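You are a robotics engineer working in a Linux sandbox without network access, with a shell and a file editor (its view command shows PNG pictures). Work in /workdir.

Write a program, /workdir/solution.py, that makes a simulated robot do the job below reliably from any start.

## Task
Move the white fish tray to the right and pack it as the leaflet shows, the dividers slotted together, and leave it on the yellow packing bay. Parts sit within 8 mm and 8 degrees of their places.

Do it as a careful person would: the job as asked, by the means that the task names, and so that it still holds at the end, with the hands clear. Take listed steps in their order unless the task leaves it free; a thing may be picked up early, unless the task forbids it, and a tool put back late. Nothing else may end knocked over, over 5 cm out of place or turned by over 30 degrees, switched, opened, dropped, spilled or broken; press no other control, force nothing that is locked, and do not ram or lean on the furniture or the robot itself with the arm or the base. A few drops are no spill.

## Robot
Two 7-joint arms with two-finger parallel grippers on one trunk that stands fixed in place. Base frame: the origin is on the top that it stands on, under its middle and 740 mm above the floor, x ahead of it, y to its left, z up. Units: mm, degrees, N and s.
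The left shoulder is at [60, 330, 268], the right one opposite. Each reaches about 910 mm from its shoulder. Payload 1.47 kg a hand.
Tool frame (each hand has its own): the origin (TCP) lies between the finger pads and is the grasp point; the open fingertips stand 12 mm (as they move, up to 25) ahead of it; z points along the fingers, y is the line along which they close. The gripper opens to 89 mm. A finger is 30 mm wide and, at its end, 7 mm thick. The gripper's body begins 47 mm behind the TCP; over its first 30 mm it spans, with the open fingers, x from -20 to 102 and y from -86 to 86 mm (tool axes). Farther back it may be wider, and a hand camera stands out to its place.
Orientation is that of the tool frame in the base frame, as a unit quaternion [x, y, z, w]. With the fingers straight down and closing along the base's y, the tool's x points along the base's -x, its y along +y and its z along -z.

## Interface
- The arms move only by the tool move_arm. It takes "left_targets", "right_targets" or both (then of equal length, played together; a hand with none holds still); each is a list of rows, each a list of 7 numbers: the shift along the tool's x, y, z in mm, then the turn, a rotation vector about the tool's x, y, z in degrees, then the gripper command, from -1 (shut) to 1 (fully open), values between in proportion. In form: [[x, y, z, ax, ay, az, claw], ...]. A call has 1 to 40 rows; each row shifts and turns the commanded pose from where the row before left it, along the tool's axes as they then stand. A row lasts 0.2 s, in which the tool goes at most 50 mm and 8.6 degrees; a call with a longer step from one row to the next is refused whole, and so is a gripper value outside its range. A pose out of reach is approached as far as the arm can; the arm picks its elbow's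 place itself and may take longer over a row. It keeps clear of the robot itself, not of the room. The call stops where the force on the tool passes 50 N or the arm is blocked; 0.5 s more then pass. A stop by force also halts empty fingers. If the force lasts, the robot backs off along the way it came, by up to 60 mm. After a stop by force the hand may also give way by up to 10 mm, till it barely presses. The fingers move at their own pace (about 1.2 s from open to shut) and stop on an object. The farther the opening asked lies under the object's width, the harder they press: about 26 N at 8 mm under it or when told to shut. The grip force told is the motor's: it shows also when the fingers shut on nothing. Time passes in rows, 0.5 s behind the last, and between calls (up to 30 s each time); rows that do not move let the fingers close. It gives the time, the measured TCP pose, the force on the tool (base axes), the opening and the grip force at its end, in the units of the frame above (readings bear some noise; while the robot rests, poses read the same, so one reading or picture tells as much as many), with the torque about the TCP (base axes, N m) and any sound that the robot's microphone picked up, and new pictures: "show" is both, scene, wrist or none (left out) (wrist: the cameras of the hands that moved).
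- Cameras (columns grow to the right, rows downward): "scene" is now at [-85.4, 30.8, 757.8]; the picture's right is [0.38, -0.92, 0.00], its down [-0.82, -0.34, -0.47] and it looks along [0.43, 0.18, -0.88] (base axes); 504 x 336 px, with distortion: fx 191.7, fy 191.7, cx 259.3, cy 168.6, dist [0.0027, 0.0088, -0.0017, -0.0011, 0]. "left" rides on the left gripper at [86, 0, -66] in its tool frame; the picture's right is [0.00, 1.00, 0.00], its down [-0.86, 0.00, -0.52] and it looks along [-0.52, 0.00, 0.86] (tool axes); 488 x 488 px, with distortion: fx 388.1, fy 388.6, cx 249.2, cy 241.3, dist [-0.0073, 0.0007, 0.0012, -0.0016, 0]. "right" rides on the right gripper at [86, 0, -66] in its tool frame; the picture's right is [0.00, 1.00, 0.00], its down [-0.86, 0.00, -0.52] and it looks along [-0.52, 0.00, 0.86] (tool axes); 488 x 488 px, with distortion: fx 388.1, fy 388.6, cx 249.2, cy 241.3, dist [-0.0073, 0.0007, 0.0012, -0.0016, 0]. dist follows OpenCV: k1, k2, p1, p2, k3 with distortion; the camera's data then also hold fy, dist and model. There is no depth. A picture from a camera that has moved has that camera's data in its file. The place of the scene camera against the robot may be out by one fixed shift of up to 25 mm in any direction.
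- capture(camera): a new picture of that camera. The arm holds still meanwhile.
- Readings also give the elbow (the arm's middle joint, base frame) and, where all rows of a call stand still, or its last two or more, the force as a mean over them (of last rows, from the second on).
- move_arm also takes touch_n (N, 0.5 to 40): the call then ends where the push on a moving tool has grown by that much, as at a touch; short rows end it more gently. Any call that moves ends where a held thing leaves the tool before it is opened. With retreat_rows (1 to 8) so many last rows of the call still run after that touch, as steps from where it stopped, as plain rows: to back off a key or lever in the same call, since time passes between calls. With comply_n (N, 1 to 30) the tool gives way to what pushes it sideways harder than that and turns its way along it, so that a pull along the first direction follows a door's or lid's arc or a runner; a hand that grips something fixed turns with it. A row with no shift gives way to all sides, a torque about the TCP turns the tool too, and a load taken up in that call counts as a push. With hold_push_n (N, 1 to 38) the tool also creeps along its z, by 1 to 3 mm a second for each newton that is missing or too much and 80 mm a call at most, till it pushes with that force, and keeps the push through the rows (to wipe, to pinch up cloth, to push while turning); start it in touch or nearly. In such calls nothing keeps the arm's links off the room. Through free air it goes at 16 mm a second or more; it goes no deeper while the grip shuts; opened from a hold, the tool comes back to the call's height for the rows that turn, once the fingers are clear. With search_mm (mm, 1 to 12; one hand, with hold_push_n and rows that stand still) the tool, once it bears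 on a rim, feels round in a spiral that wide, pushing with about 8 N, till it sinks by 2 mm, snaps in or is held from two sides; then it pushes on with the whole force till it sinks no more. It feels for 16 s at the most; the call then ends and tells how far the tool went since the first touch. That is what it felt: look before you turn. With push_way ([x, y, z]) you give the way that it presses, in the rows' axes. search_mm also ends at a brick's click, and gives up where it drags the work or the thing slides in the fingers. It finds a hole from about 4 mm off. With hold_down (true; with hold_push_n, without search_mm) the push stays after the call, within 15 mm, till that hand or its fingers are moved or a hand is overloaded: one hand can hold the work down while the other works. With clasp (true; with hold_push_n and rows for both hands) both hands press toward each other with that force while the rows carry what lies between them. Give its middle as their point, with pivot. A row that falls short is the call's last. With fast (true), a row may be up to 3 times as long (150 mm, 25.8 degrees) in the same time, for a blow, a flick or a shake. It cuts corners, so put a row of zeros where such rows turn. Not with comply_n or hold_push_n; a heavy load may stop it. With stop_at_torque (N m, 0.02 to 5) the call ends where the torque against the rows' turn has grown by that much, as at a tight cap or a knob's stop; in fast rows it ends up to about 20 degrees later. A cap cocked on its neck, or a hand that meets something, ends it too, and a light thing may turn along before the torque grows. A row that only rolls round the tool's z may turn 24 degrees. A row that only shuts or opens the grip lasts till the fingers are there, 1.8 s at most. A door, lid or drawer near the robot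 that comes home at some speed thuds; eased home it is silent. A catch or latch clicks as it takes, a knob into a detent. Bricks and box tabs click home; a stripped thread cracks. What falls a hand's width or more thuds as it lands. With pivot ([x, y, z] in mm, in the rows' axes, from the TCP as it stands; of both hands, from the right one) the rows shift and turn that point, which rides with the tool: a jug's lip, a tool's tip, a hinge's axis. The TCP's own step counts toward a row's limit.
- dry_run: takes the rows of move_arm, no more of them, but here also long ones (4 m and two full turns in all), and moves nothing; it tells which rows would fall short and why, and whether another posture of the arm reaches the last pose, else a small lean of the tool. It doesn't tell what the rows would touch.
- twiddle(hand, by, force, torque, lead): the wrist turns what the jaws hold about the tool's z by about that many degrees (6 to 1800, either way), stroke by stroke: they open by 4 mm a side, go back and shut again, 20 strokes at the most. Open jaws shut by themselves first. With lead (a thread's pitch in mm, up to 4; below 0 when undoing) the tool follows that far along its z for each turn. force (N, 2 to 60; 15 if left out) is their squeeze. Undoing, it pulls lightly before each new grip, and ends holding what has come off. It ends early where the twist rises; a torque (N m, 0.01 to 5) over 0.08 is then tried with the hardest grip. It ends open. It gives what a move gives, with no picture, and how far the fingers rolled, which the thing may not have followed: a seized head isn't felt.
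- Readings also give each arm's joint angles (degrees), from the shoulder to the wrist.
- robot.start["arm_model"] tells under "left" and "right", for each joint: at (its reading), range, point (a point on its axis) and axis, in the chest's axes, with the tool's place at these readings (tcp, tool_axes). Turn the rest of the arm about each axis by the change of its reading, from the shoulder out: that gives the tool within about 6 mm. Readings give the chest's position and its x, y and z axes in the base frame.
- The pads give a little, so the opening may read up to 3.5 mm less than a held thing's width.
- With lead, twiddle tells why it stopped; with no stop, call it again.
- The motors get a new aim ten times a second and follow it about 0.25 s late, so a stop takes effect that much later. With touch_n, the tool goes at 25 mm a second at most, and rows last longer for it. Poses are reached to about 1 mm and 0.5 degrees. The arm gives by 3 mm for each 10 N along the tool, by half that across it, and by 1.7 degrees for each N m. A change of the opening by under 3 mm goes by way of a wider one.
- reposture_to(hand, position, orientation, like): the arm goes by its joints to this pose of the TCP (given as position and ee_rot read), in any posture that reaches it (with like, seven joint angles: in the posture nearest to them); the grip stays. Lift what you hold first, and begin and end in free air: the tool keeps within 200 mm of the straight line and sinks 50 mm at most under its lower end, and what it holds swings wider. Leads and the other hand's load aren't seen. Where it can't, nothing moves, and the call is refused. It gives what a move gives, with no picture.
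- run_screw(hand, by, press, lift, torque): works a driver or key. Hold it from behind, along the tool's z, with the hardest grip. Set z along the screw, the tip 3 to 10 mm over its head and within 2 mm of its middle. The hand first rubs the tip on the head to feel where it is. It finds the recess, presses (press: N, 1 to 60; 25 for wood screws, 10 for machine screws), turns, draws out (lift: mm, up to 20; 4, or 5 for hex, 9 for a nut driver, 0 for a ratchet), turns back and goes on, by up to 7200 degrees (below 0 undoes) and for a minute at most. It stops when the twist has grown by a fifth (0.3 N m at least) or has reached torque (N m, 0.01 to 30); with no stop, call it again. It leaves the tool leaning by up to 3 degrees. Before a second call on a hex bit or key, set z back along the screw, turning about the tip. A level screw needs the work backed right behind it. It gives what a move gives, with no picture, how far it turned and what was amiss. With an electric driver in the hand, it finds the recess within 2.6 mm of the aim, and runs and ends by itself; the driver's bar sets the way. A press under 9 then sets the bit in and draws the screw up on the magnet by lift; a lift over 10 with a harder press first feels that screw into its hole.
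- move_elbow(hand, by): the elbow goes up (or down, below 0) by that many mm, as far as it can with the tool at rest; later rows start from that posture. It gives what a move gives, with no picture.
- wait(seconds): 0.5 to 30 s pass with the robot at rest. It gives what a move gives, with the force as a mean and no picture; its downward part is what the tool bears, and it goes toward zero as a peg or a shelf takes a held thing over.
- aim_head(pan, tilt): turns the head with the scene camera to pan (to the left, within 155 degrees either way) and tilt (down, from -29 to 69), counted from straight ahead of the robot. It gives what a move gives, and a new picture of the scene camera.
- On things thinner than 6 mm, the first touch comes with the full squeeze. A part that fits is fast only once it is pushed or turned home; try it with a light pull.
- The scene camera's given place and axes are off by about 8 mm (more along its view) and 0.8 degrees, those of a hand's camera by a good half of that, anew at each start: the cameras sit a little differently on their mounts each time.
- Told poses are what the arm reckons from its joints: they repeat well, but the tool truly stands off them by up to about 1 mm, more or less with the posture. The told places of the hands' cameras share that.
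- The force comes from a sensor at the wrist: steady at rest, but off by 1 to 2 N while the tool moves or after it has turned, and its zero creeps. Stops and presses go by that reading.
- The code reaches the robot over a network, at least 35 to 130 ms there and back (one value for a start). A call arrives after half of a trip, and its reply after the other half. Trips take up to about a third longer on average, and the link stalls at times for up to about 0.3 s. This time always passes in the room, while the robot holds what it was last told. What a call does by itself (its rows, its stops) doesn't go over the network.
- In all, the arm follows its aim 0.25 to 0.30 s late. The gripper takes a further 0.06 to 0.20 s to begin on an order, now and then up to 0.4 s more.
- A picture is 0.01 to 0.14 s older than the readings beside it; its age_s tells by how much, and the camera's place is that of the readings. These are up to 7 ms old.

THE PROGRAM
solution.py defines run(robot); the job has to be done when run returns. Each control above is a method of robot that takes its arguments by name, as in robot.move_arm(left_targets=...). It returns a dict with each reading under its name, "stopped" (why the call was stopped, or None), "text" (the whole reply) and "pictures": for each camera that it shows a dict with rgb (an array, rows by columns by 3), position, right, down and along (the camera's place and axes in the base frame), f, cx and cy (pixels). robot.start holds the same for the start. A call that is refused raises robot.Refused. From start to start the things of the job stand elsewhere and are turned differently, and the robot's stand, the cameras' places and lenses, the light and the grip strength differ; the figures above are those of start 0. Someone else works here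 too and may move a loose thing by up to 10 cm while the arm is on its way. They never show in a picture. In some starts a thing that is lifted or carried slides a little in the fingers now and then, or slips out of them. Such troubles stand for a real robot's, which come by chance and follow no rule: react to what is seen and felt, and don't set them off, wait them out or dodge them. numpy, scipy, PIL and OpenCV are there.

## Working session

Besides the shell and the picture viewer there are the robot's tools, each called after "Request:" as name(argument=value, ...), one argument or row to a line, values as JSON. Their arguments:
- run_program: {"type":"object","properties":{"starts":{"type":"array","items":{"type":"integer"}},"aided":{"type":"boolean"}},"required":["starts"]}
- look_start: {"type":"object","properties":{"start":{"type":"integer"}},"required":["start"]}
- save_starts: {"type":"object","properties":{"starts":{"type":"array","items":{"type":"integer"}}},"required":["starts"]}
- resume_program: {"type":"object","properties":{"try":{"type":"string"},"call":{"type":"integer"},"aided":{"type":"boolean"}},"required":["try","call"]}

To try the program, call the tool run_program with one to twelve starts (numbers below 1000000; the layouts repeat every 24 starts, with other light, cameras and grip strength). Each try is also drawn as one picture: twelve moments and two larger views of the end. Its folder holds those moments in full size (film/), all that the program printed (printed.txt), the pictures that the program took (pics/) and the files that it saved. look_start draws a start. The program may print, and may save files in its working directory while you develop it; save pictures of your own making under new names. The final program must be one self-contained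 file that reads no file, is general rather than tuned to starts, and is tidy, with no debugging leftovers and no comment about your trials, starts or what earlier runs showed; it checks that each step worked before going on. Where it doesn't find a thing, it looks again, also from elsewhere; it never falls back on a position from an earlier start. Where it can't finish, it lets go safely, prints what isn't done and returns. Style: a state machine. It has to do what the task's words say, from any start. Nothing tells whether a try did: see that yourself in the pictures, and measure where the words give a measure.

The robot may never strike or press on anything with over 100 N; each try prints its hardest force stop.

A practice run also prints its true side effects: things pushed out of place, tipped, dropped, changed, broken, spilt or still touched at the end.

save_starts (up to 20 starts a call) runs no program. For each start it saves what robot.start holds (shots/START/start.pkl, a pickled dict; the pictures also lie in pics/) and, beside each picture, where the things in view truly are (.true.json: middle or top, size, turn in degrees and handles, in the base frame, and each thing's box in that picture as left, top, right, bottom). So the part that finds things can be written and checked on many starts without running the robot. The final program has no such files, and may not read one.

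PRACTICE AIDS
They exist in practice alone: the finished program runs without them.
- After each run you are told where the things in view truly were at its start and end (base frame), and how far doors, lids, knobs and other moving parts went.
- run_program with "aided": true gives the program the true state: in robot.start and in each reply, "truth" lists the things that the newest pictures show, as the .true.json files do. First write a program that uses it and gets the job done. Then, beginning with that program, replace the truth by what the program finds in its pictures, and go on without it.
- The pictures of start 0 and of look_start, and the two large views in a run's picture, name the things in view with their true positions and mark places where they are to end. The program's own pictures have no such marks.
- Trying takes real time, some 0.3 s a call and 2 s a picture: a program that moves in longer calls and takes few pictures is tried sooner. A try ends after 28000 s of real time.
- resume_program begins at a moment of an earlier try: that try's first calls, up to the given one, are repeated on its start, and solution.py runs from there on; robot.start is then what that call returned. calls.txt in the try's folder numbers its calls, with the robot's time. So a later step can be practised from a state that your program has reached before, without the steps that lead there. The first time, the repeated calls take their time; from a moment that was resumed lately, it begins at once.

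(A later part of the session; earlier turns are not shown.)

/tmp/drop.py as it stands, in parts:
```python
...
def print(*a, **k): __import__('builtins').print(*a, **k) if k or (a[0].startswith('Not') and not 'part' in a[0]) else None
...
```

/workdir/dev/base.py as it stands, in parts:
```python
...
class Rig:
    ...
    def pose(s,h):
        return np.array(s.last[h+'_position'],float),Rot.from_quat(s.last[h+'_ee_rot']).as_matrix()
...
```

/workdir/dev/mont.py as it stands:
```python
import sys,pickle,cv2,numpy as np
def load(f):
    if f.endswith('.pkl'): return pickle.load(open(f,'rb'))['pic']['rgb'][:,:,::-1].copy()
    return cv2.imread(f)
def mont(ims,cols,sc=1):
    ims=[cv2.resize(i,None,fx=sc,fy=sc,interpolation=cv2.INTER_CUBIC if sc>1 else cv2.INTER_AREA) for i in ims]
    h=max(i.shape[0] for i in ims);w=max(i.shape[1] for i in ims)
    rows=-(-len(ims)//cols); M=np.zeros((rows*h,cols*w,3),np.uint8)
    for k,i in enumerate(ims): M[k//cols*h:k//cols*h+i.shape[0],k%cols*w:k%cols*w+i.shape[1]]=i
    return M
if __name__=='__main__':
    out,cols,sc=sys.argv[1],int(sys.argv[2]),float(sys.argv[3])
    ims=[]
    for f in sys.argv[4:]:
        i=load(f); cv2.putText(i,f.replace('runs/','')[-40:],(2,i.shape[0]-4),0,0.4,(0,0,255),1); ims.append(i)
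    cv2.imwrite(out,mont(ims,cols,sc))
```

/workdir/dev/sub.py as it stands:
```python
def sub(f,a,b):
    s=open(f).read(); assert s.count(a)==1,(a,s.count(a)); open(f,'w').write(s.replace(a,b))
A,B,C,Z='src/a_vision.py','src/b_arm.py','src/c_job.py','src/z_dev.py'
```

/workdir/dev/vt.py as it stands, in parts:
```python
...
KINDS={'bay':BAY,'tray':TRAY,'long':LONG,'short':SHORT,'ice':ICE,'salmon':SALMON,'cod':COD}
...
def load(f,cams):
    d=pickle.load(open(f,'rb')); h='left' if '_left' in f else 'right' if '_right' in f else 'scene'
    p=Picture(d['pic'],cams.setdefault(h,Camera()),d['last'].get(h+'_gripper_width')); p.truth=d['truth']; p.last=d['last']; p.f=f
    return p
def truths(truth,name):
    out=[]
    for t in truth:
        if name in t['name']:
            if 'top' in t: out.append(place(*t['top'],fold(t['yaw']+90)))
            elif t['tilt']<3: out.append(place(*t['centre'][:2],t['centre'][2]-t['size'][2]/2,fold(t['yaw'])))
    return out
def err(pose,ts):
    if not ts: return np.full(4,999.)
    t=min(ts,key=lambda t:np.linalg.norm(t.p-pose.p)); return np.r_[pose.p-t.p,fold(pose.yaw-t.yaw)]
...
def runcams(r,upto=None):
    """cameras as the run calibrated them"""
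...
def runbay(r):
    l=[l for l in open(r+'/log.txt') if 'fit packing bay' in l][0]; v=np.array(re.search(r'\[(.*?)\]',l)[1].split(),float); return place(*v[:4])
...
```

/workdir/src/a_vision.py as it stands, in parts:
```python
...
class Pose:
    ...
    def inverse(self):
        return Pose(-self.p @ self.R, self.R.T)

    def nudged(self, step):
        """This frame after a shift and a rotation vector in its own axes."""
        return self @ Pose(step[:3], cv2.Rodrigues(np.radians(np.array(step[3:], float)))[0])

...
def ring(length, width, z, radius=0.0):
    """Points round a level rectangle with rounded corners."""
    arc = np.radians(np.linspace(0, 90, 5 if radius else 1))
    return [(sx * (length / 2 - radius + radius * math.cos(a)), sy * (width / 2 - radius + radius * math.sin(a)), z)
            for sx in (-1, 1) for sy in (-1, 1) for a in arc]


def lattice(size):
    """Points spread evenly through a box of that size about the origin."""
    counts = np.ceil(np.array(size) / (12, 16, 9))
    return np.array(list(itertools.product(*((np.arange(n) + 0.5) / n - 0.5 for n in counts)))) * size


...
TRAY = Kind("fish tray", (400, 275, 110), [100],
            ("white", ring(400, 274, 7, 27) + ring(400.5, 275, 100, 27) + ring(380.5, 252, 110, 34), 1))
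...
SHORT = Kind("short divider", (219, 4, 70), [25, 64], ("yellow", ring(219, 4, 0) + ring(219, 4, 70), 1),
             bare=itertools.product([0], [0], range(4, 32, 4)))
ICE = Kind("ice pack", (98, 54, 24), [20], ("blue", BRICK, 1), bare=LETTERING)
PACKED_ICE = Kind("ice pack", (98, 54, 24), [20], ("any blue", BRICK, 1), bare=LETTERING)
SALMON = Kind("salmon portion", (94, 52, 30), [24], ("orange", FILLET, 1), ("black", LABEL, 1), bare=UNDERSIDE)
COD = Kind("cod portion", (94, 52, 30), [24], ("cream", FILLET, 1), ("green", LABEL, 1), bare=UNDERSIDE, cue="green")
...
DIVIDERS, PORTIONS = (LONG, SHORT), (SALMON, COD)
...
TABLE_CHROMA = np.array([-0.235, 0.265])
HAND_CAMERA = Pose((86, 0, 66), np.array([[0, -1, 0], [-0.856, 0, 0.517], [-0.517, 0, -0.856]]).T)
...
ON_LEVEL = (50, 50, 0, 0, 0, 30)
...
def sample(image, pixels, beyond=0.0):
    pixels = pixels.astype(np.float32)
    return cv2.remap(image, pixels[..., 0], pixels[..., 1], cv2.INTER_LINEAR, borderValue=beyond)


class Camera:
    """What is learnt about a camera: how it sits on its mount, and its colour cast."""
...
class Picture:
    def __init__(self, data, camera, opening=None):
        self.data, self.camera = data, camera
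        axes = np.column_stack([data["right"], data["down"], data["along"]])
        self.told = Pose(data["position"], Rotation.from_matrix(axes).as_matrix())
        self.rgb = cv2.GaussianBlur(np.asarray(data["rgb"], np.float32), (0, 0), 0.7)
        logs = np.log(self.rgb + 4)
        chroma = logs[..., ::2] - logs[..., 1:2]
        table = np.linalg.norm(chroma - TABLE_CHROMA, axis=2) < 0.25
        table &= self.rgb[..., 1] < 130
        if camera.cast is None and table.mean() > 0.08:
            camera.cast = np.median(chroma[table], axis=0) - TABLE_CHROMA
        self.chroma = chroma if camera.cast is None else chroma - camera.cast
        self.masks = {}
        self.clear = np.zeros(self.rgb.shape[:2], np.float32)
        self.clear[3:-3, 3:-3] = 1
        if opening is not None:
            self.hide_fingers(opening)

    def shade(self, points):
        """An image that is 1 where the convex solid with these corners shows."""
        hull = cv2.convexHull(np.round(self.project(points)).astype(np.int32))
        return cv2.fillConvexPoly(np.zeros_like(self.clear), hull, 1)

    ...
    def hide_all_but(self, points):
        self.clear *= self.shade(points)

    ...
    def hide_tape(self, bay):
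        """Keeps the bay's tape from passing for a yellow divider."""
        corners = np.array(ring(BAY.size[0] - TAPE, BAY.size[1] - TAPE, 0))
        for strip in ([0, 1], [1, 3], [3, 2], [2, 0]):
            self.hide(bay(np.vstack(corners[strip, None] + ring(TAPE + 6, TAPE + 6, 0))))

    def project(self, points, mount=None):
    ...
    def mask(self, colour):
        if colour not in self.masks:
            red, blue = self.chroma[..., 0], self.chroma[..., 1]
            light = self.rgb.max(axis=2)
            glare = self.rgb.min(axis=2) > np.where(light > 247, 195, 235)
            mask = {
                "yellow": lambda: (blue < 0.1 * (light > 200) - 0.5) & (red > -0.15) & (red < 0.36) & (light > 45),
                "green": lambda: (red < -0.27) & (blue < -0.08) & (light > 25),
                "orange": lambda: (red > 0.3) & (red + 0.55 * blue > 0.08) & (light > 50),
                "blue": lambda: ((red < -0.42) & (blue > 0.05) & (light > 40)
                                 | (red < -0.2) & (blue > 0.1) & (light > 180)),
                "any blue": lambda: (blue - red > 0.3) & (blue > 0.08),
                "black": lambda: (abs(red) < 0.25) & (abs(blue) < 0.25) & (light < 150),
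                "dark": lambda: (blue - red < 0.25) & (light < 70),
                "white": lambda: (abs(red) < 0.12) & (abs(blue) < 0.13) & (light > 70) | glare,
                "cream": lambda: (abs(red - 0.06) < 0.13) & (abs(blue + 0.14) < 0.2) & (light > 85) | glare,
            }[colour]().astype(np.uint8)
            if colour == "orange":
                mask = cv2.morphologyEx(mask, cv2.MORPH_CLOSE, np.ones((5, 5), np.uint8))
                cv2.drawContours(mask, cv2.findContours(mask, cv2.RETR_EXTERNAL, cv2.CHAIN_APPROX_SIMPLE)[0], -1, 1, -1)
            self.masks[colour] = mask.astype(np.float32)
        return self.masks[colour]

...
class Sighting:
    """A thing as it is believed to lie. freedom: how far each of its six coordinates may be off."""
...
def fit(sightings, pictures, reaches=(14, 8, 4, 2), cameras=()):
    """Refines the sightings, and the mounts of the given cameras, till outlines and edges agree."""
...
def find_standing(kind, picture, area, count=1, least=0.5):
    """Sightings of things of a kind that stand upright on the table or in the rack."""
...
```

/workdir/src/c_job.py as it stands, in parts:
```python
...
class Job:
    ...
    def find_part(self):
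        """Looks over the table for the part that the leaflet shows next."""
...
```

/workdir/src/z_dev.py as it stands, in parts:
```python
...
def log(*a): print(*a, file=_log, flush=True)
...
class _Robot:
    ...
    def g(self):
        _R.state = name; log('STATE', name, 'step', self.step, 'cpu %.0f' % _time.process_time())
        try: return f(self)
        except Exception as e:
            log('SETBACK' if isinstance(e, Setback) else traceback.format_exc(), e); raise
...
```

View /tmp/e.png

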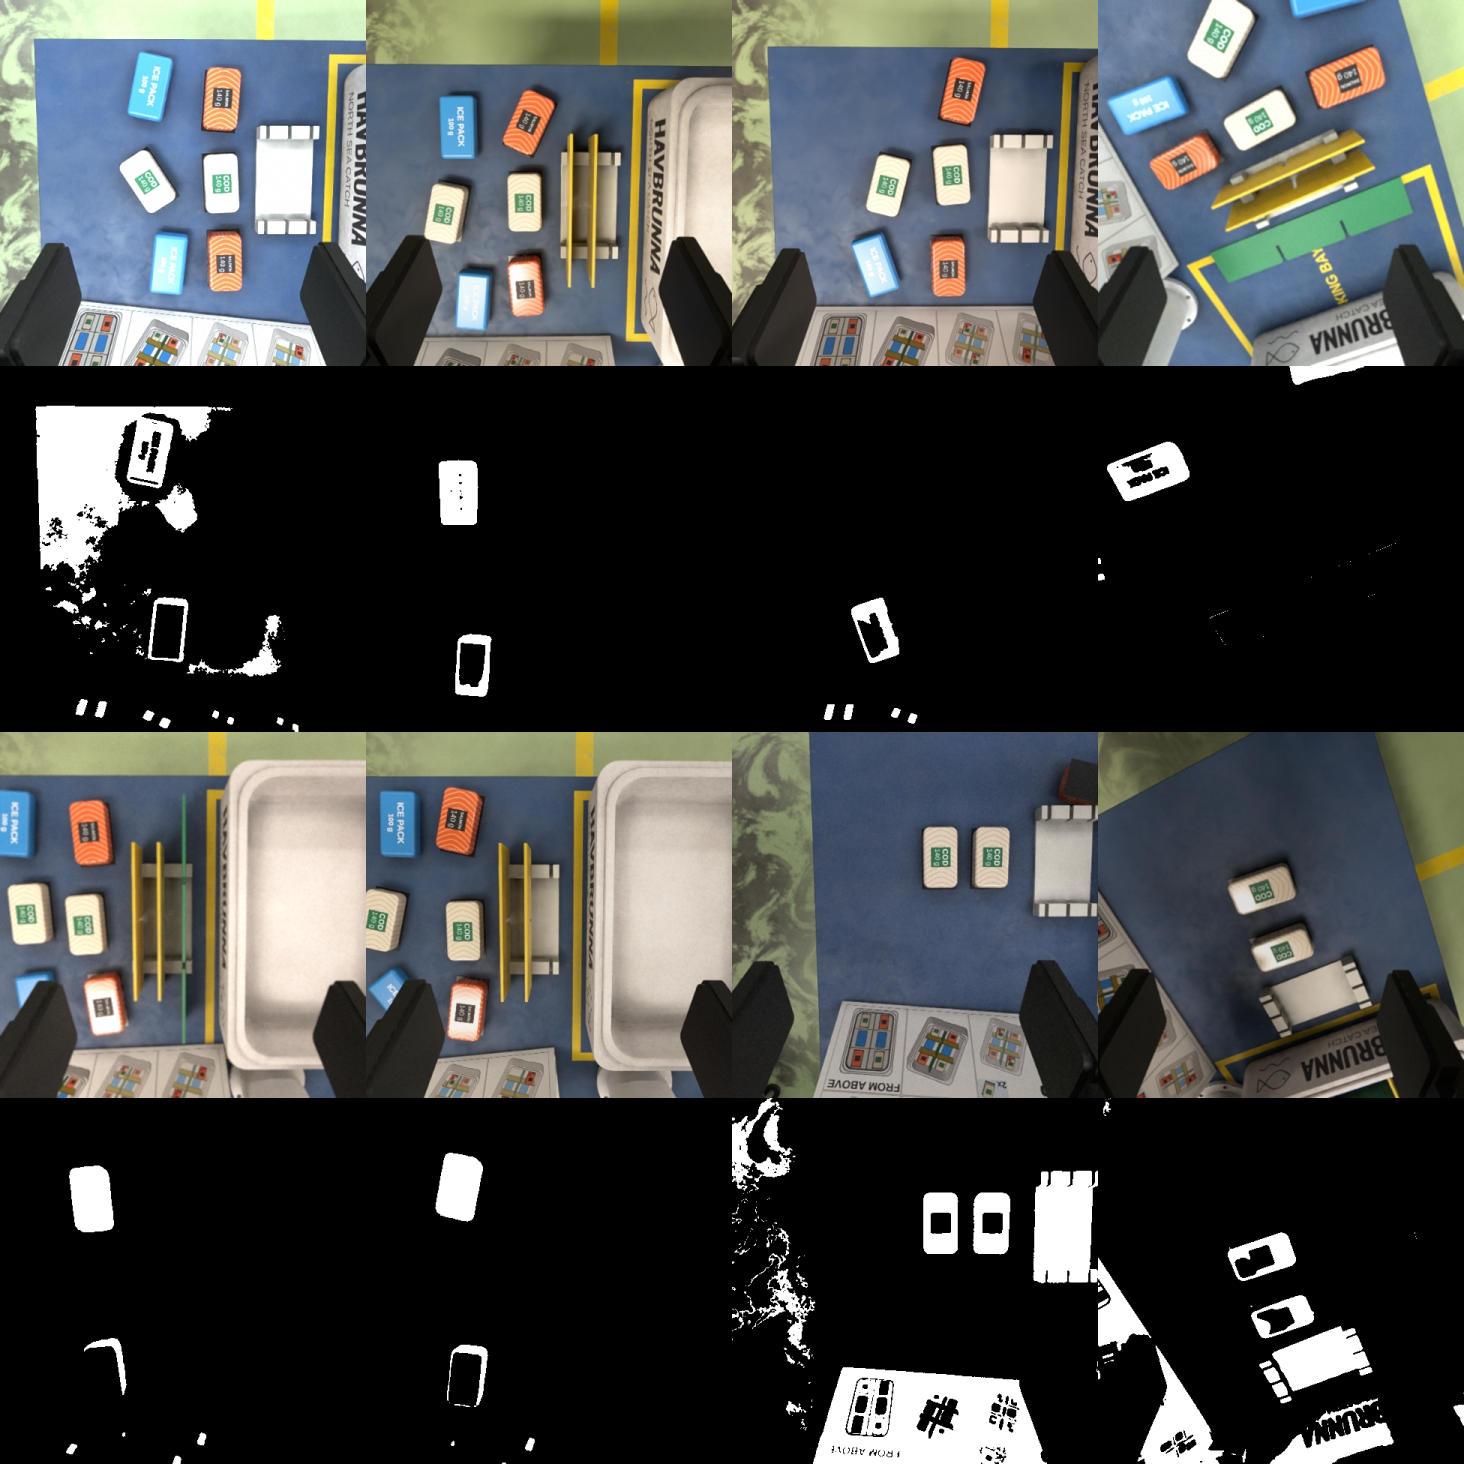

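```bash
cd /workdir && cat > /tmp/t5.py <<'E'
import sys; sys.path[:0]=['/workdir/dev']
from vt import *
from multiprocessing import Pool
import collections,os
def job(r):
    out=[]
    try: cams=runcams(r)
    except Exception as e: return out
    for f in sorted(glob.glob(r+'/snap*_left_find_part.pkl')):
        p=load(f,cams)
        if not p.truth: continue
        ts=[t for t in truths(p.truth,'ice') if t.p[2]<5 and sample(p.clear,p.project((t@ICE.middle)(lattice(ICE.size)))[None]).mean()>0.98]
        if len(ts)==0 or len(truths(p.truth,'short'))and any(t.p[2]<15 for t in truths(p.truth,'short')): continue
        found=find_standing(ICE,p,(60,620,380,950),4)
        ms=[max([s.match for s in found if np.linalg.norm(s.pose.p-t.p)<6],default=0) for t in ts]
        false=[s.match for s in found if np.linalg.norm(err(s.pose,truths(p.truth,'ice'))[:2])>6]
        out.append((round(float(p.mask('blue').mean()),3),np.round(ms,2).tolist(),false,cams['left'].cast.round(2).tolist(),f))
    return out
rs={}
for r in sorted(glob.glob('runs/0[123]*')):
    if os.path.exists(r+'/log.txt') and len(glob.glob(r+'/snap*find_part.pkl'))>5: rs[r.split('start')[1]]=r
with Pool(2) as P: res=sum(P.map(job,rs.values()),[])
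print(len(res))
for x in sorted(res)[-8:]: print(x)
print()
for x in sorted(res,key=lambda x:min(x[1]))[:8]: print(x)
print([x for x in res if x[2]])
E
time python3 /tmp/t5.py; ls runs/015_start14/snap00[1-3]*
```

```text
120
(0.036, [0.9, 0.79], [], [0.08, -0.06], 'runs/031_start311/snap030_left_find_part.pkl')
(0.036, [0.97, 0.96], [], [0.06, -0.04], 'runs/018_start111/snap028_left_find_part.pkl')
(0.036, [0.99, 0.9], [], [0.03, -0.08], 'runs/025_start119/snap028_left_find_part.pkl')
(0.037, [0.71, 0.0], [], [0.06, -0.07], 'runs/025_start122/snap040_left_find_part.pkl')
(0.037, [0.93, 0.78], [], [0.06, -0.1], 'runs/017_start104/snap037_left_find_part.pkl')
(0.037, [1.0, 0.9], [], [0.05, -0.02], 'runs/018_start110/snap028_left_find_part.pkl')
(0.093, [1.0, 0.0], [], [-0.02, 0.03], 'runs/015_start14/snap030_left_find_part.pkl')
(0.147, [0, 0], [], [-0.02, 0.03], 'runs/015_start14/snap029_left_find_part.pkl')

(0.147, [0, 0], [], [-0.02, 0.03], 'runs/015_start14/snap029_left_find_part.pkl')
(0.093, [1.0, 0.0], [], [-0.02, 0.03], 'runs/015_start14/snap030_left_find_part.pkl')
(0.037, [0.71, 0.0], [], [0.06, -0.07], 'runs/025_start122/snap040_left_find_part.pkl')
(0.016, [0.52], [], [0.07, -0.09], 'runs/022_start6/snap040_left_find_part.pkl')
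(0.034, [0.83, 0.54], [], [0.05, -0.05], 'runs/017_start22/snap037_left_find_part.pkl')
(0.035, [0.57, 0.9], [], [0.08, -0.05], 'runs/016_start12/snap031_left_find_part.pkl')
(0.012, [0.58], [], [0.08, -0.06], 'runs/031_start310/snap040_left_find_part.pkl')
(0.016, [0.61], [], [0.05, -0.05], 'runs/017_start22/snap043_left_find_part.pkl')
[]
runs/015_start14/snap001_left_find_bay.pkl
runs/015_start14/snap002_left_find_bay.pkl
runs/015_start14/snap003_left_find_bay.pkl
real	0m13.295s
user	0m22.874s
sys	0m2.692s
```

```bash
cd /workdir && cat > /tmp/t6.py <<'E'
import sys; sys.path[:0]=['/workdir/dev']
from vt import *
import os
rs={}
for r in sorted(glob.glob('runs/0[123]*')):
    if os.path.exists(r+'/log.txt') and len(glob.glob(r+'/snap*find_part.pkl'))>5: rs[r.split('start')[1]]=r
out=[]
for r in rs.values():
    try: cams=runcams(r)
    except: continue
    f=sorted(glob.glob(r+'/snap*_left_find_part.pkl'))[-1]; p=load(f,cams)
    b=runbay(r)
    m=p.shade(np.array(ring(300,60,0))+(420,b.p[1]+500,0))>0
    c=p.chroma[m]; out.append((np.percentile(c[:,0],[2,50]).round(2).tolist(),np.percentile(c[:,1],[50,98]).round(2).tolist(),np.median(p.rgb[m],axis=0).round().tolist(),cams['left'].cast.round(2).tolist(),r))
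out.sort()
for o in out[:8]+out[len(out)//2:len(out)//2+2]+out[-4:]: print(*[np.round(x,2) for x in o[:4]],o[4])
E
python3 /tmp/t6.py; ls -d runs/*start14 runs/*start110 runs/*start206
```

```text
runs/007_start14
runs/015_start14
runs/018_start110
runs/022_start14
runs/030_start206Traceback (most recent call last):
  File "/tmp/t6.py", line 14, in <module>
    c=p.chroma[m]; out.append((np.percentile(c[:,0],[2,50]).round(2).tolist(),np.percentile(c[:,1],[50,98]).round(2).tolist(),np.median(p.rgb[m],axis=0).round().tolist(),cams['left'].cast.round(2).tolist(),r))
                               ~~~~~~~~~~~~~^^^^^^^^^^^^^^^
    return _quantile_unchecked(
        a, q, axis, out, overwrite_input, method, keepdims, weights)
    return _ureduce(a,
                    func=_quantile_ureduce_func,
    ...<5 lines>...
                    overwrite_input=overwrite_input,
                    method=method)
    r = func(a, **kwargs)
    result = _quantile(arr,
                       quantiles=q,
    ...<2 lines>...
                       out=out,
                       weights=wgt)
    slices_having_nans = np.isnan(arr[-1, ...])
                                  ~~~^^^^^^^^^
IndexError: index -1 is out of bounds for axis 0 with size 0
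```

```bash
cd /workdir && sed -i 's/    c=p.chroma\[m\]; /    if m.sum()<100: continue\n    c=p.chroma[m]; /' /tmp/t6.py && python3 /tmp/t6.py; python3 - <<'E'
import sys; sys.path[:0]=['/workdir/dev']
from vt import *
r='runs/015_start14'; cams=runcams(r); ims=[]
for f in sorted(glob.glob(r+'/snap*_left_find*.pkl')):
    p=load(f,{}); print(f[-28:],p.camera.cast, np.median(p.rgb.reshape(-1,3),axis=0)); ims.append(np.asarray(p.data['rgb'])[:,:,::-1])
cv2.imwrite('/tmp/e.png',np.hstack([ims[i] for i in (0,3,6,-1)]))
E
```

```text
14/snap001_left_find_bay.pkl [-0.02  0.03] [ 86.31 111.25 145.88]
14/snap002_left_find_bay.pkl [-0.03  0.03] [ 97.8  128.89 160.8 ]
14/snap003_left_find_bay.pkl [-0.03  0.03] [ 93.07 120.36 155.65]
14/snap004_left_find_bay.pkl [-0.03  0.03] [101.31 128.69 166.56]
14/snap005_left_find_bay.pkl [-0.03  0.03] [ 78.36 101.79 130.87]
4/snap014_left_find_part.pkl [ 0.01 -0.  ] [163.06 165.45 161.13]
4/snap019_left_find_part.pkl [0.01 0.01] [148.66 157.78 163.29]
4/snap024_left_find_part.pkl [0.   0.02] [150.25 158.52 167.35]
4/snap029_left_find_part.pkl [-0.    0.03] [116.4  143.79 182.07]
4/snap030_left_find_part.pkl [-0.    0.03] [121.64 146.84 179.96]
4/snap036_left_find_part.pkl [-0.01  0.03] [100.98 125.57 162.78]
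4/snap040_left_find_part.pkl [-0.01  0.03] [107.3  133.27 172.57]
4/snap046_left_find_part.pkl [-0.    0.02] [114.68 140.45 181.22]
4/snap052_left_find_part.pkl [-0.03  0.03] [106.28 132.61 173.11]
4/snap058_left_find_part.pkl [-0.01  0.02] [119.28 149.85 196.03]
4/snap064_left_find_part.pkl [-0.03  0.03] [101.41 129.05 170.14]Traceback (most recent call last):
  File "/tmp/t6.py", line 12, in <module>
    b=runbay(r)
  File "/workdir/dev/vt.py", line 50, in runbay
    l=[l for l in open(r+'/log.txt') if 'fit packing bay' in l][0]; v=np.array(re.search(r'\[(.*?)\]',l)[1].split(),float); return place(*v[:4])
      ~~~~~~~~~~~~~~~~~~~~~~~~~~~~~~~~~~~~~~~~~~~~~~~~~~~~~~~~~^^^
IndexError: list index out of range
```

View /tmp/e.png

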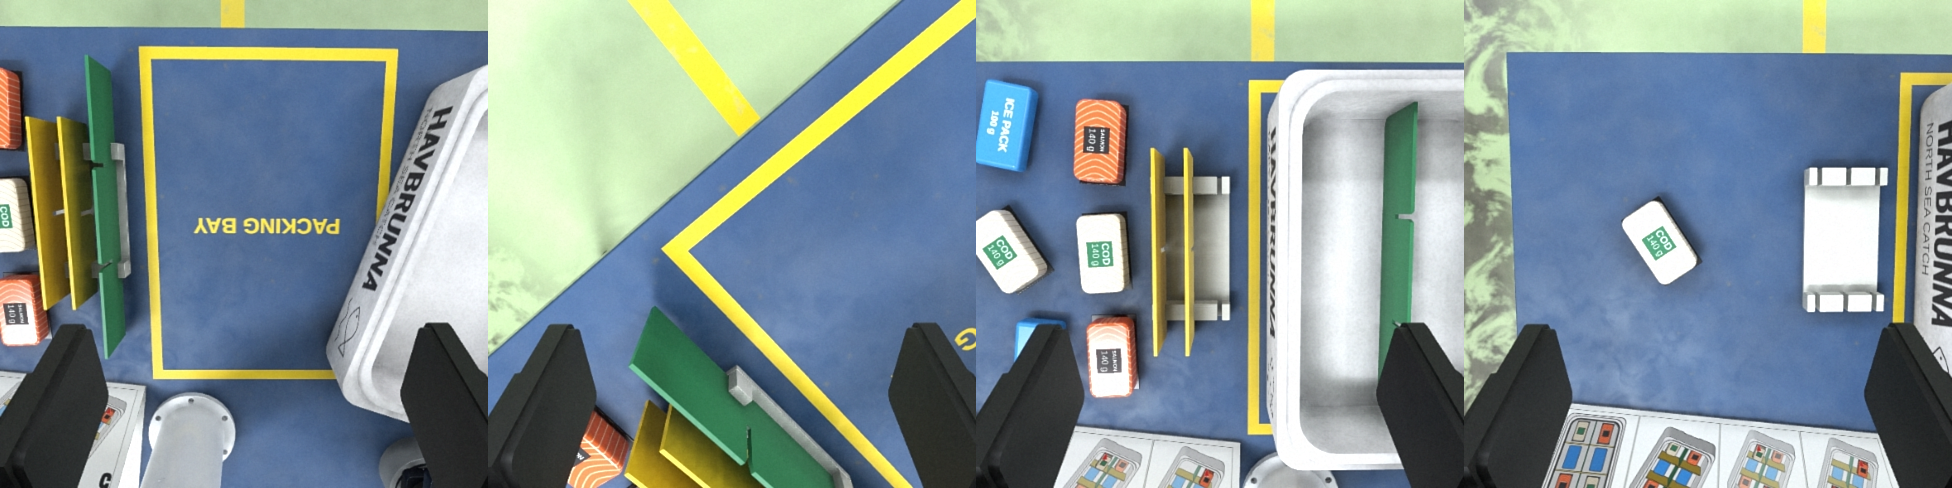

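```bash
cd /workdir && cat > /tmp/t7.py <<'E'
import sys; sys.path[:0]=['/workdir/dev']
from vt import *
import os
rs={}
for r in sorted(glob.glob('runs/0*'))+sorted(glob.glob('shots/*')):
    if os.path.exists(r+'/pics/000_left.png'): rs.setdefault(r.split('start')[-1].split('/')[-1],r)
out=[]
for k,r in rs.items():
  for h in ('left','right'):
    rgb=cv2.GaussianBlur(cv2.imread(r+f'/pics/000_{h}.png')[:,:,::-1].astype(np.float32),(0,0),.7)
    logs=np.log(rgb+4); ch=logs[...,::2]-logs[...,1:2]; t=np.linalg.norm(ch-TABLE_CHROMA,axis=2)<.25
    if t.mean()<.05: continue
    out.append((np.median(rgb.max(axis=2)[t]).round(),(np.median(ch[t],axis=0)-TABLE_CHROMA).round(2).tolist(),round(t.mean(),2),k,h))
out.sort(); print(len(out))
for o in out[:5]+out[-10:]: print(*o)
c=np.array([o[1] for o in out]); print(np.percentile(c,[0,2,50,98,100],axis=0))
E
python3 /tmp/t7.py
```

```text
163
49.0 [0.03, -0.03] 0.34 121 left
59.0 [-0.06, 0.03] 0.24 306 right
61.0 [0.01, -0.01] 0.32 12 left
64.0 [0.02, -0.04] 0.32 211 left
65.0 [0.02, -0.06] 0.29 414 left
123.0 [0.03, -0.02] 0.25 14 right
123.0 [0.05, -0.03] 0.34 410 left
124.0 [0.08, -0.04] 0.27 107 left
125.0 [-0.01, 0.02] 0.26 14 left
126.0 [0.06, 0.01] 0.42 208 left
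127.0 [0.05, -0.0] 0.26 419 left
129.0 [0.01, -0.02] 0.35 302 left
129.0 [0.04, -0.04] 0.15 417 right
129.0 [0.09, -0.08] 0.26 418 left
133.0 [0.05, -0.03] 0.33 19 left
[[-0.08 -0.11]
 [-0.06 -0.1 ]
 [ 0.03 -0.03]
 [ 0.09  0.05]
 [ 0.11  0.07]]
```

```bash
cd /workdir && cat > /tmp/p3.py <<'E'
import sys; sys.path[:0]=['/workdir/dev']
from sub import *
sub(A,'''        table &= self.rgb[..., 1] < 130
        if camera.cast is None and table.mean() > 0.08:
            camera.cast = np.median(chroma[table], axis=0) - TABLE_CHROMA
''','''        table &= self.rgb[..., 1] < 165
        self.table_light = np.median(self.rgb[table, 2]) if table.mean() > 0.08 else 0
        if camera.cast is None and self.table_light:
            camera.cast = np.median(chroma[table], axis=0) - TABLE_CHROMA
''')
sub(A,'''            glare = self.rgb.min''','''            bright = light > np.clip(1.4 * self.table_light, 180, 240)
            glare = self.rgb.min''')
sub(A,'''                "blue": lambda: ((red < -0.42) & (blue > 0.05) & (light > 40)
                                 | (red < -0.2) & (blue > 0.1) & (light > 180)),
''','''                "blue": lambda: (red < -0.42) & (blue > 0.05) & (light > 40) | (red < -0.2) & (blue > 0.1) & bright,
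''')
E
python3 /tmp/p3.py; cat > dev/aug.py <<'E'
"""Replays the finders on stored pictures pushed to extreme brightness and casts."""
import sys; sys.path[:0]=['/workdir/dev']
from vt import *
from multiprocessing import Pool
import collections,os
cv2.setNumThreads(1)
MODES={'asis':None,'bright_warm':(150,(.13,-.11)),'bright_cool':(165,(-.05,.06)),'dark_warm':(58,(.13,-.11)),'dark_cool':(65,(-.05,.06))}
def job(a):
    r,mode=a; out=[]
    cams=runcams(r); bay=runbay(r); fs=sorted(glob.glob(r+'/snap*_left_*.pkl'))
    p0=load(fs[0],cams); g=np.ones(3)
    if MODES[mode]:
        L,c=MODES[mode]; d=np.array(c)-cams['left'].cast; g=np.exp([d[0],0,d[1]]); g*=L/p0.table_light/g[2]
    cam=Camera(); cam.mount=cams['left'].mount
    def ld(f):
        d=pickle.load(open(f,'rb')); im=np.asarray(d['pic']['rgb']).astype(float)
        im[im.min(axis=2)>245]=500
        d['pic']['rgb']=np.clip(im*g,0,255).astype(np.uint8)
        p=Picture(d['pic'],cam,d['last'].get('left_gripper_width')); p.truth=d['truth']; return p
    ld(fs[0])
    cur=None; todo=collections.OrderedDict()
    for l in open(r+'/log.txt'):
        if l.startswith('STATE'): st=l.split()[1]; step=int(l.split()[3])
        if '.pkl' in l and '_left_' in l: todo[r+'/'+l.split()[1]]=(st,step)
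    names=['long','short','short','ice','ice','salmon','salmon','cod','cod']; done=set()
    insp=[f for f in todo if todo[f][0]=='inspect']
    for f,(st,step) in todo.items():
        n=names[step]; k=KINDS[n]
        if st in('find_part','approach') and (st,step) not in done:
            done.add((st,step)); p=ld(f); ts=[t for t in truths(p.truth,n) if t.p[2]<12]
            if not ts: continue
            if st=='find_part':
                if k is SHORT: p.hide_tape(bay)
                found=find_standing(k,p,(60,620,bay.p[1]+140,950),4)
                good=[s.match for s in found if np.linalg.norm(err(s.pose,ts)[:2])<10]
                out.append((mode,st,n,max(good,default=0),f))
                bad=[s.match for s in found if np.linalg.norm(err(s.pose,ts)[:2])>=10]
                if bad: out.append((mode,'FALSE',n,-max(bad),f))
            else:
                hand=(p.told@HAND_CAMERA.inverse()).p; t=min(ts,key=lambda t:np.linalg.norm(t.p[:2]-hand[:2]))
                if abs(t.p[1]-hand[1])>15: continue
                s=fit([Sighting(k,t.nudged([0 if k in DIVIDERS else 2,1.5,0,0,0,.5]),(0,5,0,0,0,2) if k in DIVIDERS else ON_LEVEL)],[p])
                out.append((mode,st,n,s.match*(np.linalg.norm(s.pose.p-t.p)<3.5),f))
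        if f in (insp[0],insp[-1]):
            p=ld(f); t=truths(p.truth,'tray')[0]
            found=find_standing(TRAY,p,(150,520,-300,420),least=0)
            out.append((mode,'inspect','tray',max([s.match for s in found if np.linalg.norm(s.pose.p-t.p)<3],default=0),f))
            if f==insp[-1]:
                p.hide_all_but(t(ring(342,218,110,20)))
                for n,k in (('ice',PACKED_ICE),('salmon',SALMON),('cod',COD)):
                    for u in truths(p.truth,n):
                        s=fit([Sighting(k,u.nudged([2,-2,0,0,0,1]),(8,8,0,0,0,8))],[p]); out.append((mode,'inspect',n,s.match*(np.linalg.norm(s.pose.p-u.p)<4),f))
    return out
if __name__=='__main__':
    rs=sorted(glob.glob('runs/025_*')+glob.glob('runs/031_*'))
    with Pool(2) as P: res=sum(P.map(job,[(r,m) for m in (sys.argv[1:] or MODES) for r in rs]),[])
    D=collections.defaultdict(list)
    for m,st,n,v,f in res: D[m,st,n].append((round(float(v),2),f))
    for k in sorted(D):
        v=sorted(D[k])
        if v[0][0]<(0.38 if k[1]=='inspect' and k[2]!='tray' else 0.58): print(*k,len(v),[x[0] for x in v[:6]],v[0][1][5:24])
E
time python3 dev/aug.py
```

```text
asis FALSE short 4 [-0.91, -0.77, -0.75, -0.73] 025_start116/snap02
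asis inspect ice 48 [0.0, 0.81, 0.85, 0.87, 0.87, 0.88] 025_start120/snap07
asis inspect tray 48 [0.0, 0.0, 0.0, 0.0, 0.81, 0.87] 025_start119/snap06
bright_cool FALSE long 1 [-0.85] 025_start124/snap01
bright_cool FALSE short 4 [-0.91, -0.85, -0.8, -0.66] 025_start116/snap02
bright_cool inspect ice 48 [0.0, 0.85, 0.87, 0.87, 0.87, 0.88] 025_start120/snap07
bright_cool inspect salmon 48 [0.0, 0.5, 0.57, 0.57, 0.58, 0.59] 025_start121/snap07
bright_cool inspect tray 48 [0.0, 0.0, 0.0, 0.0, 0.0, 0.0] 025_start117/snap08
bright_warm FALSE long 1 [-0.8] 025_start124/snap01
bright_warm FALSE short 3 [-0.91, -0.91, -0.82] 025_start116/snap02
bright_warm approach salmon 46 [0.33, 0.58, 0.64, 0.68, 0.71, 0.71] 025_start119/snap05
bright_warm find_part salmon 46 [0.0, 0.0, 0.0, 0.0, 0.0, 0.0] 025_start115/snap13
bright_warm inspect ice 48 [0.0, 0.81, 0.88, 0.88, 0.88, 0.88] 025_start120/snap07
bright_warm inspect salmon 48 [0.37, 0.41, 0.46, 0.47, 0.48, 0.51] 031_start305/snap07
bright_warm inspect tray 48 [0.0, 0.0, 0.0, 0.0, 0.0, 0.82] 025_start118/snap07
dark_cool FALSE short 2 [-0.92, -0.73] 025_start121/snap02
dark_cool approach salmon 46 [0.55, 0.61, 0.66, 0.67, 0.7, 0.7] 031_start310/snap04
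dark_cool find_part cod 47 [0.0, 0.0, 0.85, 0.91, 0.93, 0.93] 025_start118/snap06
dark_cool find_part ice 47 [0.52, 0.63, 0.65, 0.73, 0.74, 0.75] 025_start120/snap04
dark_cool find_part short 45 [0.0, 0.65, 0.67, 0.67, 0.69, 0.73] 031_start302/snap07
dark_cool inspect tray 48 [0.0, 0.0, 0.0, 0.0, 0.0, 0.0] 025_start115/snap15
dark_warm FALSE short 3 [-0.91, -0.9, -0.78] 025_start116/snap02
dark_warm find_part cod 47 [0.0, 0.94, 0.94, 0.94, 0.94, 0.94] 031_start300/snap06
dark_warm find_part ice 47 [0.0, 0.58, 0.62, 0.68, 0.71, 0.72] 025_start120/snap04
dark_warm inspect cod 48 [0.0, 0.52, 0.57, 0.6, 0.62, 0.62] 031_start310/snap07
dark_warm inspect ice 48 [0.0, 0.87, 0.87, 0.87, 0.9, 0.9] 025_start120/snap07
dark_warm inspect tray 48 [0.0, 0.0, 0.0, 0.0, 0.0, 0.0] 025_start119/snap06
real	4m27.758s
user	8m45.239s
sys	0m1.837s
```

```bash
cd /workdir && cat > /tmp/p4.py <<'E'
import sys; sys.path[:0]=['/workdir/dev']
from sub import *
sub(A,'''        logs = np.log(self.rgb + 4)
''','''        clipped = np.clip((self.rgb - 240) / 15, 0, 1)
        logs = np.log(self.rgb + 4) + 0.12 * clipped
''')
f='dev/aug.py'
sub(f,"if bad: out.append((mode,'FALSE',n,-max(bad),f))","if bad: out.append((mode,'FALSE',n,-max(bad),f)); print(mode,f,[(err(s.pose,ts),round(s.match,2),round(s.in_view,2)) for s in found])")
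sub(f,"np.linalg.norm(s.pose.p-t.p)<3],default=0),f))","np.linalg.norm(s.pose.p-t.p)<3],default=0),f))\n            if not out[-1][3]: print(mode,f,[(s.pose.p-t.p,s.match) for s in found], fit([Sighting(TRAY,t)],[p]).match)")
sub(f,"np.linalg.norm(s.pose.p-u.p)<4),f))","np.linalg.norm(s.pose.p-u.p)<4),f))\n                        if not out[-1][3]: print(mode,f,n,s.pose.p-u.p,s.match)")
E
python3 /tmp/p4.py; time python3 dev/aug.py
```

```text
asis runs/025_start115/snap090_left_find_part.pkl [(array([-0.29,  0.05, -2.  ,  0.1 ]), np.float64(0.91), np.float64(1.0)), (array([  66.82, -270.5 ,   -2.  ,  -89.83]), np.float64(0.77), np.float64(0.75))]
asis runs/025_start116/snap023_left_find_part.pkl [(array([-0.17,  0.28, -2.  ,  0.14]), np.float64(0.96), np.float64(1.0)), (array([  66.23, -269.51,   -2.  ,  -89.42]), np.float64(0.91), np.float64(0.76))]
asis runs/025_start118/snap028_left_find_part.pkl [(array([ 0.57,  0.52, -2.  ,  0.06]), np.float64(0.97), np.float64(1.0)), (array([  67.08, -268.57,   -2.  ,  -89.56]), np.float64(0.73), np.float64(0.77))]
asis runs/025_start119/snap068_left_inspect.pkl [(array([98.77, 63.31,  0.  ]), np.float64(0.2742616033755274))] 0.8673469387755102
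asis runs/025_start120/snap006_left_inspect.pkl [(array([-3.11, -1.25,  0.  ]), np.float64(0.9841269841269841))] 0.9788359788359788
asis runs/025_start120/snap073_left_inspect.pkl ice [-3.97 -1.06  0.  ] 1.0
asis runs/025_start121/snap023_left_find_part.pkl [(array([ 1.91, -1.3 , -2.  ,  0.36]), np.float64(0.72), np.float64(1.0)), (array([  68.51, -240.69,   -2.  ,  -88.81]), np.float64(0.75), np.float64(0.76))]
bright_warm runs/025_start120/snap006_left_inspect.pkl [(array([-3. , -1.1,  0. ]), np.float64(0.9368421052631579))] 0.9315789473684211
bright_warm runs/025_start120/snap073_left_inspect.pkl ice [-4.03 -1.06  0.  ] 1.0
bright_warm runs/025_start121/snap023_left_find_part.pkl [(array([ 2.25, -1.08, -2.  ,  0.42]), np.float64(0.95), np.float64(1.0)), (array([  68.88, -242.55,   -2.  ,  -89.16]), np.float64(0.79), np.float64(0.76))]
bright_warm runs/025_start121/snap074_left_inspect.pkl salmon [-12.08  -2.16   0.  ] 0.44053030303030305
bright_warm runs/025_start124/snap013_left_find_part.pkl [(array([0.91, 0.6 , 4.  , 0.14]), np.float64(0.9), np.float64(1.0)), (array([32.72,  1.22,  4.  ,  0.14]), np.float64(0.8), np.float64(1.0))]
bright_warm runs/025_start125/snap073_left_inspect.pkl salmon [-11.32  -0.66   0.  ] 0.4431818181818182
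bright_cool runs/031_start310/snap073_left_inspect.pkl [(array([74.35, 62.46,  0.  ]), np.float64(0.277992277992278))] 0.8823529411764706
bright_cool runs/031_start311/snap006_left_inspect.pkl [] 0.5636363636363636
dark_warm runs/025_start115/snap090_left_find_part.pkl [(array([-0.37,  0.05, -2.  ,  0.1 ]), np.float64(0.91), np.float64(1.0)), (array([  66.82, -270.72,   -2.  ,  -89.82]), np.float64(0.78), np.float64(0.75))]
dark_warm runs/025_start116/snap023_left_find_part.pkl [(array([-0.07,  0.28, -2.  ,  0.16]), np.float64(0.92), np.float64(1.0)), (array([  66.29, -274.11,   -2.  ,  -89.51]), np.float64(0.91), np.float64(0.75))]
dark_cool runs/031_start300/snap077_left_inspect.pkl [(array([-75.3 ,  72.23,   0.  ]), np.float64(0.06542056074766354))] 0.9319727891156463
dark_cool runs/031_start302/snap141_left_inspect.pkl [(array([-3.24, -0.36,  0.  ]), np.float64(0.6920415224913494))] 0.6747404844290658
dark_cool runs/031_start308/snap068_left_inspect.pkl [(array([-107.03,   68.96,    0.  ]), np.float64(0.10989010989010989))] 0.9172413793103448
dark_cool runs/031_start309/snap081_left_inspect.pkl [(array([75.45, 63.15,  0.  ]), np.float64(0.26640926640926643))] 0.9372822299651568
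dark_cool runs/031_start310/snap073_left_inspect.pkl [(array([62.42, 22.49,  0.  ]), np.float64(0.2852112676056338))] 0.9134948096885813
dark_cool runs/031_start311/snap006_left_inspect.pkl [] 0.8765432098765432
dark_cool runs/031_start311/snap070_left_inspect.pkl [(array([-84.48,  70.46,   0.  ]), np.float64(0.0845771144278607))] 0.9212328767123288
asis runs/031_start310/snap073_left_inspect.pkl [(array([74.46, 62.54,  0.  ]), np.float64(0.2857142857142857))] 0.8823529411764706
asis runs/031_start311/snap006_left_inspect.pkl [] 0.7055214723926381
bright_warm runs/025_start115/snap090_left_find_part.pkl [(array([-0.23,  0.19, -2.  ,  0.11]), np.float64(0.91), np.float64(1.0)), (array([  66.81, -270.53,   -2.  ,  -89.92]), np.float64(0.82), np.float64(0.75))]
bright_warm runs/025_start116/snap023_left_find_part.pkl [(array([-0.11,  0.48, -2.  ,  0.14]), np.float64(0.96), np.float64(1.0)), (array([  66.43, -270.01,   -2.  ,  -89.59]), np.float64(0.91), np.float64(0.76))]
bright_warm runs/025_start118/snap028_left_find_part.pkl [(array([ 0.69,  0.71, -2.  ,  0.09]), np.float64(0.98), np.float64(1.0)), (array([  67.6 , -268.26,   -2.  ,  -89.62]), np.float64(0.91), np.float64(0.77))]
bright_warm runs/025_start118/snap073_left_inspect.pkl [(array([102.89,  21.02,   0.  ]), np.float64(0.11784511784511785))] 0.7835051546391752
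bright_warm runs/025_start119/snap068_left_inspect.pkl [(array([103.62,  24.06,   0.  ]), np.float64(0.1505016722408027))] 0.8707482993197279
bright_warm runs/031_start310/snap073_left_inspect.pkl [(array([97.57, 55.  ,  0.  ]), np.float64(0.07169811320754717))] 0.8823529411764706
bright_warm runs/031_start311/snap006_left_inspect.pkl [] 0.5843373493975904
bright_cool runs/025_start115/snap090_left_find_part.pkl [(array([-0.27,  0.12, -2.  ,  0.08]), np.float64(0.93), np.float64(1.0)), (array([  66.8 , -270.27,   -2.  ,  -89.85]), np.float64(0.8), np.float64(0.75))]
bright_cool runs/025_start116/snap023_left_find_part.pkl [(array([-0.2 ,  0.29, -2.  ,  0.12]), np.float64(0.95), np.float64(1.0)), (array([  66.25, -269.62,   -2.  ,  -89.42]), np.float64(0.91), np.float64(0.76))]
bright_cool runs/025_start117/snap083_left_inspect.pkl [(array([103.25,  22.27,   0.  ]), np.float64(0.11409395973154363))] 0.7655172413793103
bright_cool runs/025_start118/snap028_left_find_part.pkl [(array([ 0.6 ,  0.62, -2.  ,  0.05]), np.float64(0.97), np.float64(1.0)), (array([  67.27, -269.01,   -2.  ,  -89.67]), np.float64(0.85), np.float64(0.77))]
bright_cool runs/025_start118/snap073_left_inspect.pkl [(array([103.02,  20.79,   0.  ]), np.float64(0.11447811447811448))] 0.738831615120275
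bright_cool runs/025_start119/snap068_left_inspect.pkl [(array([103.44,  23.8 ,   0.  ]), np.float64(0.14381270903010032))] 0.8673469387755102
bright_cool runs/025_start120/snap006_left_inspect.pkl [(array([-3.06, -1.19,  0.  ]), np.float64(0.9576719576719577))] 0.9576719576719577
bright_cool runs/025_start120/snap073_left_inspect.pkl ice [-3.97 -1.1   0.  ] 1.0
bright_cool runs/025_start121/snap023_left_find_part.pkl [(array([ 1.93, -1.2 , -2.  ,  0.38]), np.float64(0.94), np.float64(1.0)), (array([  68.7 , -241.99,   -2.  ,  -89.1 ]), np.float64(0.84), np.float64(0.76))]
bright_cool runs/025_start121/snap074_left_inspect.pkl salmon [-10.55  -2.7    0.  ] 0.3950757575757576
bright_cool runs/025_start124/snap013_left_find_part.pkl [(array([0.92, 0.6 , 4.  , 0.14]), np.float64(0.9), np.float64(1.0)), (array([11.67,  0.8 ,  4.  ,  0.13]), np.float64(0.85), np.float64(1.0))]
dark_warm runs/025_start119/snap068_left_inspect.pkl [(array([-70.25,  70.86,   0.  ]), np.float64(0.07692307692307693))] 0.8843537414965986
dark_warm runs/025_start120/snap006_left_inspect.pkl [(array([-3.1 , -1.23,  0.  ]), np.float64(0.9841269841269841))] 0.9841269841269841
dark_warm runs/025_start120/snap073_left_inspect.pkl ice [-3.92 -1.05  0.  ] 0.9850746268656716
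dark_warm runs/025_start121/snap023_left_find_part.pkl [(array([ 2.04, -1.28, -2.  ,  0.36]), np.float64(0.72), np.float64(1.0)), (array([  68.37, -240.71,   -2.  ,  -88.87]), np.float64(0.9), np.float64(0.76))]
dark_warm runs/031_start300/snap077_left_inspect.pkl [(array([62.55, 21.78,  0.  ]), np.float64(0.2857142857142857))] 0.9081632653061225
dark_warm runs/031_start302/snap141_left_inspect.pkl [(array([-3.28, -0.34,  0.  ]), np.float64(0.740484429065744))] 0.7750865051903114
dark_warm runs/031_start310/snap073_left_inspect.pkl [(array([62.42, 22.49,  0.  ]), np.float64(0.2887323943661972))] 0.8858131487889274
dark_warm runs/031_start310/snap073_left_inspect.pkl cod [-9.65 -1.    0.  ] 0.4303030303030303
dark_warm runs/031_start311/snap006_left_inspect.pkl [] 0.8827160493827161
dark_cool runs/025_start115/snap090_left_find_part.pkl [(array([-0.38,  0.05, -2.  ,  0.1 ]), np.float64(0.92), np.float64(1.0)), (array([  66.83, -270.63,   -2.  ,  -89.82]), np.float64(0.73), np.float64(0.75))]
dark_cool runs/025_start115/snap155_left_inspect.pkl [(array([64.48, 21.75,  0.  ]), np.float64(0.2793103448275862))] 0.9355932203389831
dark_cool runs/025_start116/snap068_left_inspect.pkl [(array([61.05, 23.44,  0.  ]), np.float64(0.3))] 0.9681978798586572
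dark_cool runs/025_start118/snap073_left_inspect.pkl [(array([-97.06, 108.84,   0.  ]), np.float64(0.10344827586206896))] 0.9106529209621993
dark_cool runs/025_start119/snap068_left_inspect.pkl [(array([-58.38,  73.07,   0.  ]), np.float64(0.0975609756097561))] 0.9183673469387755
dark_cool runs/025_start120/snap006_left_inspect.pkl [(array([-3.1 , -1.23,  0.  ]), np.float64(0.9841269841269841))] 0.9841269841269841
dark_cool runs/025_start121/snap023_left_find_part.pkl [(array([ 1.85, -1.3 , -2.  ,  0.35]), np.float64(0.69), np.float64(1.0)), (array([  68.44, -241.11,   -2.  ,  -88.85]), np.float64(0.92), np.float64(0.76))]
dark_cool runs/025_start122/snap086_left_inspect.pkl [(array([62.99, 21.6 ,  0.  ]), np.float64(0.2687074829931973))] 0.972972972972973
asis FALSE short 4 [-0.91, -0.77, -0.75, -0.73] 025_start116/snap02
asis inspect ice 48 [0.0, 0.81, 0.85, 0.87, 0.87, 0.88] 025_start120/snap07
asis inspect tray 48 [0.0, 0.0, 0.0, 0.0, 0.81, 0.87] 025_start119/snap06
bright_cool FALSE long 1 [-0.85] 025_start124/snap01
bright_cool FALSE short 4 [-0.91, -0.85, -0.84, -0.8] 025_start116/snap02
bright_cool inspect ice 48 [0.0, 0.85, 0.87, 0.87, 0.87, 0.88] 025_start120/snap07
bright_cool inspect salmon 48 [0.0, 0.5, 0.58, 0.58, 0.59, 0.61] 025_start121/snap07
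bright_cool inspect tray 48 [0.0, 0.0, 0.0, 0.0, 0.0, 0.0] 025_start117/snap08
bright_warm FALSE long 1 [-0.8] 025_start124/snap01
bright_warm FALSE short 4 [-0.91, -0.91, -0.82, -0.79] 025_start116/snap02
bright_warm approach salmon 46 [0.44, 0.67, 0.71, 0.79, 0.81, 0.83] 025_start119/snap05
bright_warm find_part salmon 46 [0.0, 0.55, 0.62, 0.67, 0.67, 0.69] 031_start300/snap04
bright_warm inspect ice 48 [0.0, 0.81, 0.88, 0.88, 0.88, 0.88] 025_start120/snap07
bright_warm inspect salmon 48 [0.0, 0.0, 0.39, 0.46, 0.47, 0.5] 025_start121/snap07
bright_warm inspect tray 48 [0.0, 0.0, 0.0, 0.0, 0.0, 0.82] 025_start118/snap07
dark_cool FALSE short 2 [-0.92, -0.73] 025_start121/snap02
dark_cool approach salmon 46 [0.55, 0.61, 0.66, 0.67, 0.7, 0.7] 031_start310/snap04
dark_cool find_part cod 47 [0.0, 0.0, 0.85, 0.91, 0.93, 0.93] 025_start118/snap06
dark_cool find_part ice 47 [0.52, 0.63, 0.65, 0.73, 0.74, 0.75] 025_start120/snap04
dark_cool find_part short 45 [0.0, 0.65, 0.67, 0.67, 0.69, 0.73] 031_start302/snap07
dark_cool inspect tray 48 [0.0, 0.0, 0.0, 0.0, 0.0, 0.0] 025_start115/snap15
dark_warm FALSE short 3 [-0.91, -0.9, -0.78] 025_start116/snap02
dark_warm find_part cod 47 [0.0, 0.94, 0.94, 0.94, 0.94, 0.94] 031_start300/snap06
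dark_warm find_part ice 47 [0.0, 0.58, 0.62, 0.68, 0.71, 0.72] 025_start120/snap04
dark_warm inspect cod 48 [0.0, 0.52, 0.57, 0.6, 0.62, 0.62] 031_start310/snap07
dark_warm inspect ice 48 [0.0, 0.87, 0.87, 0.87, 0.9, 0.9] 025_start120/snap07
dark_warm inspect tray 48 [0.0, 0.0, 0.0, 0.0, 0.0, 0.0] 025_start119/snap06
real	7m20.003s
user	12m18.563s
sys	0m4.000s
```

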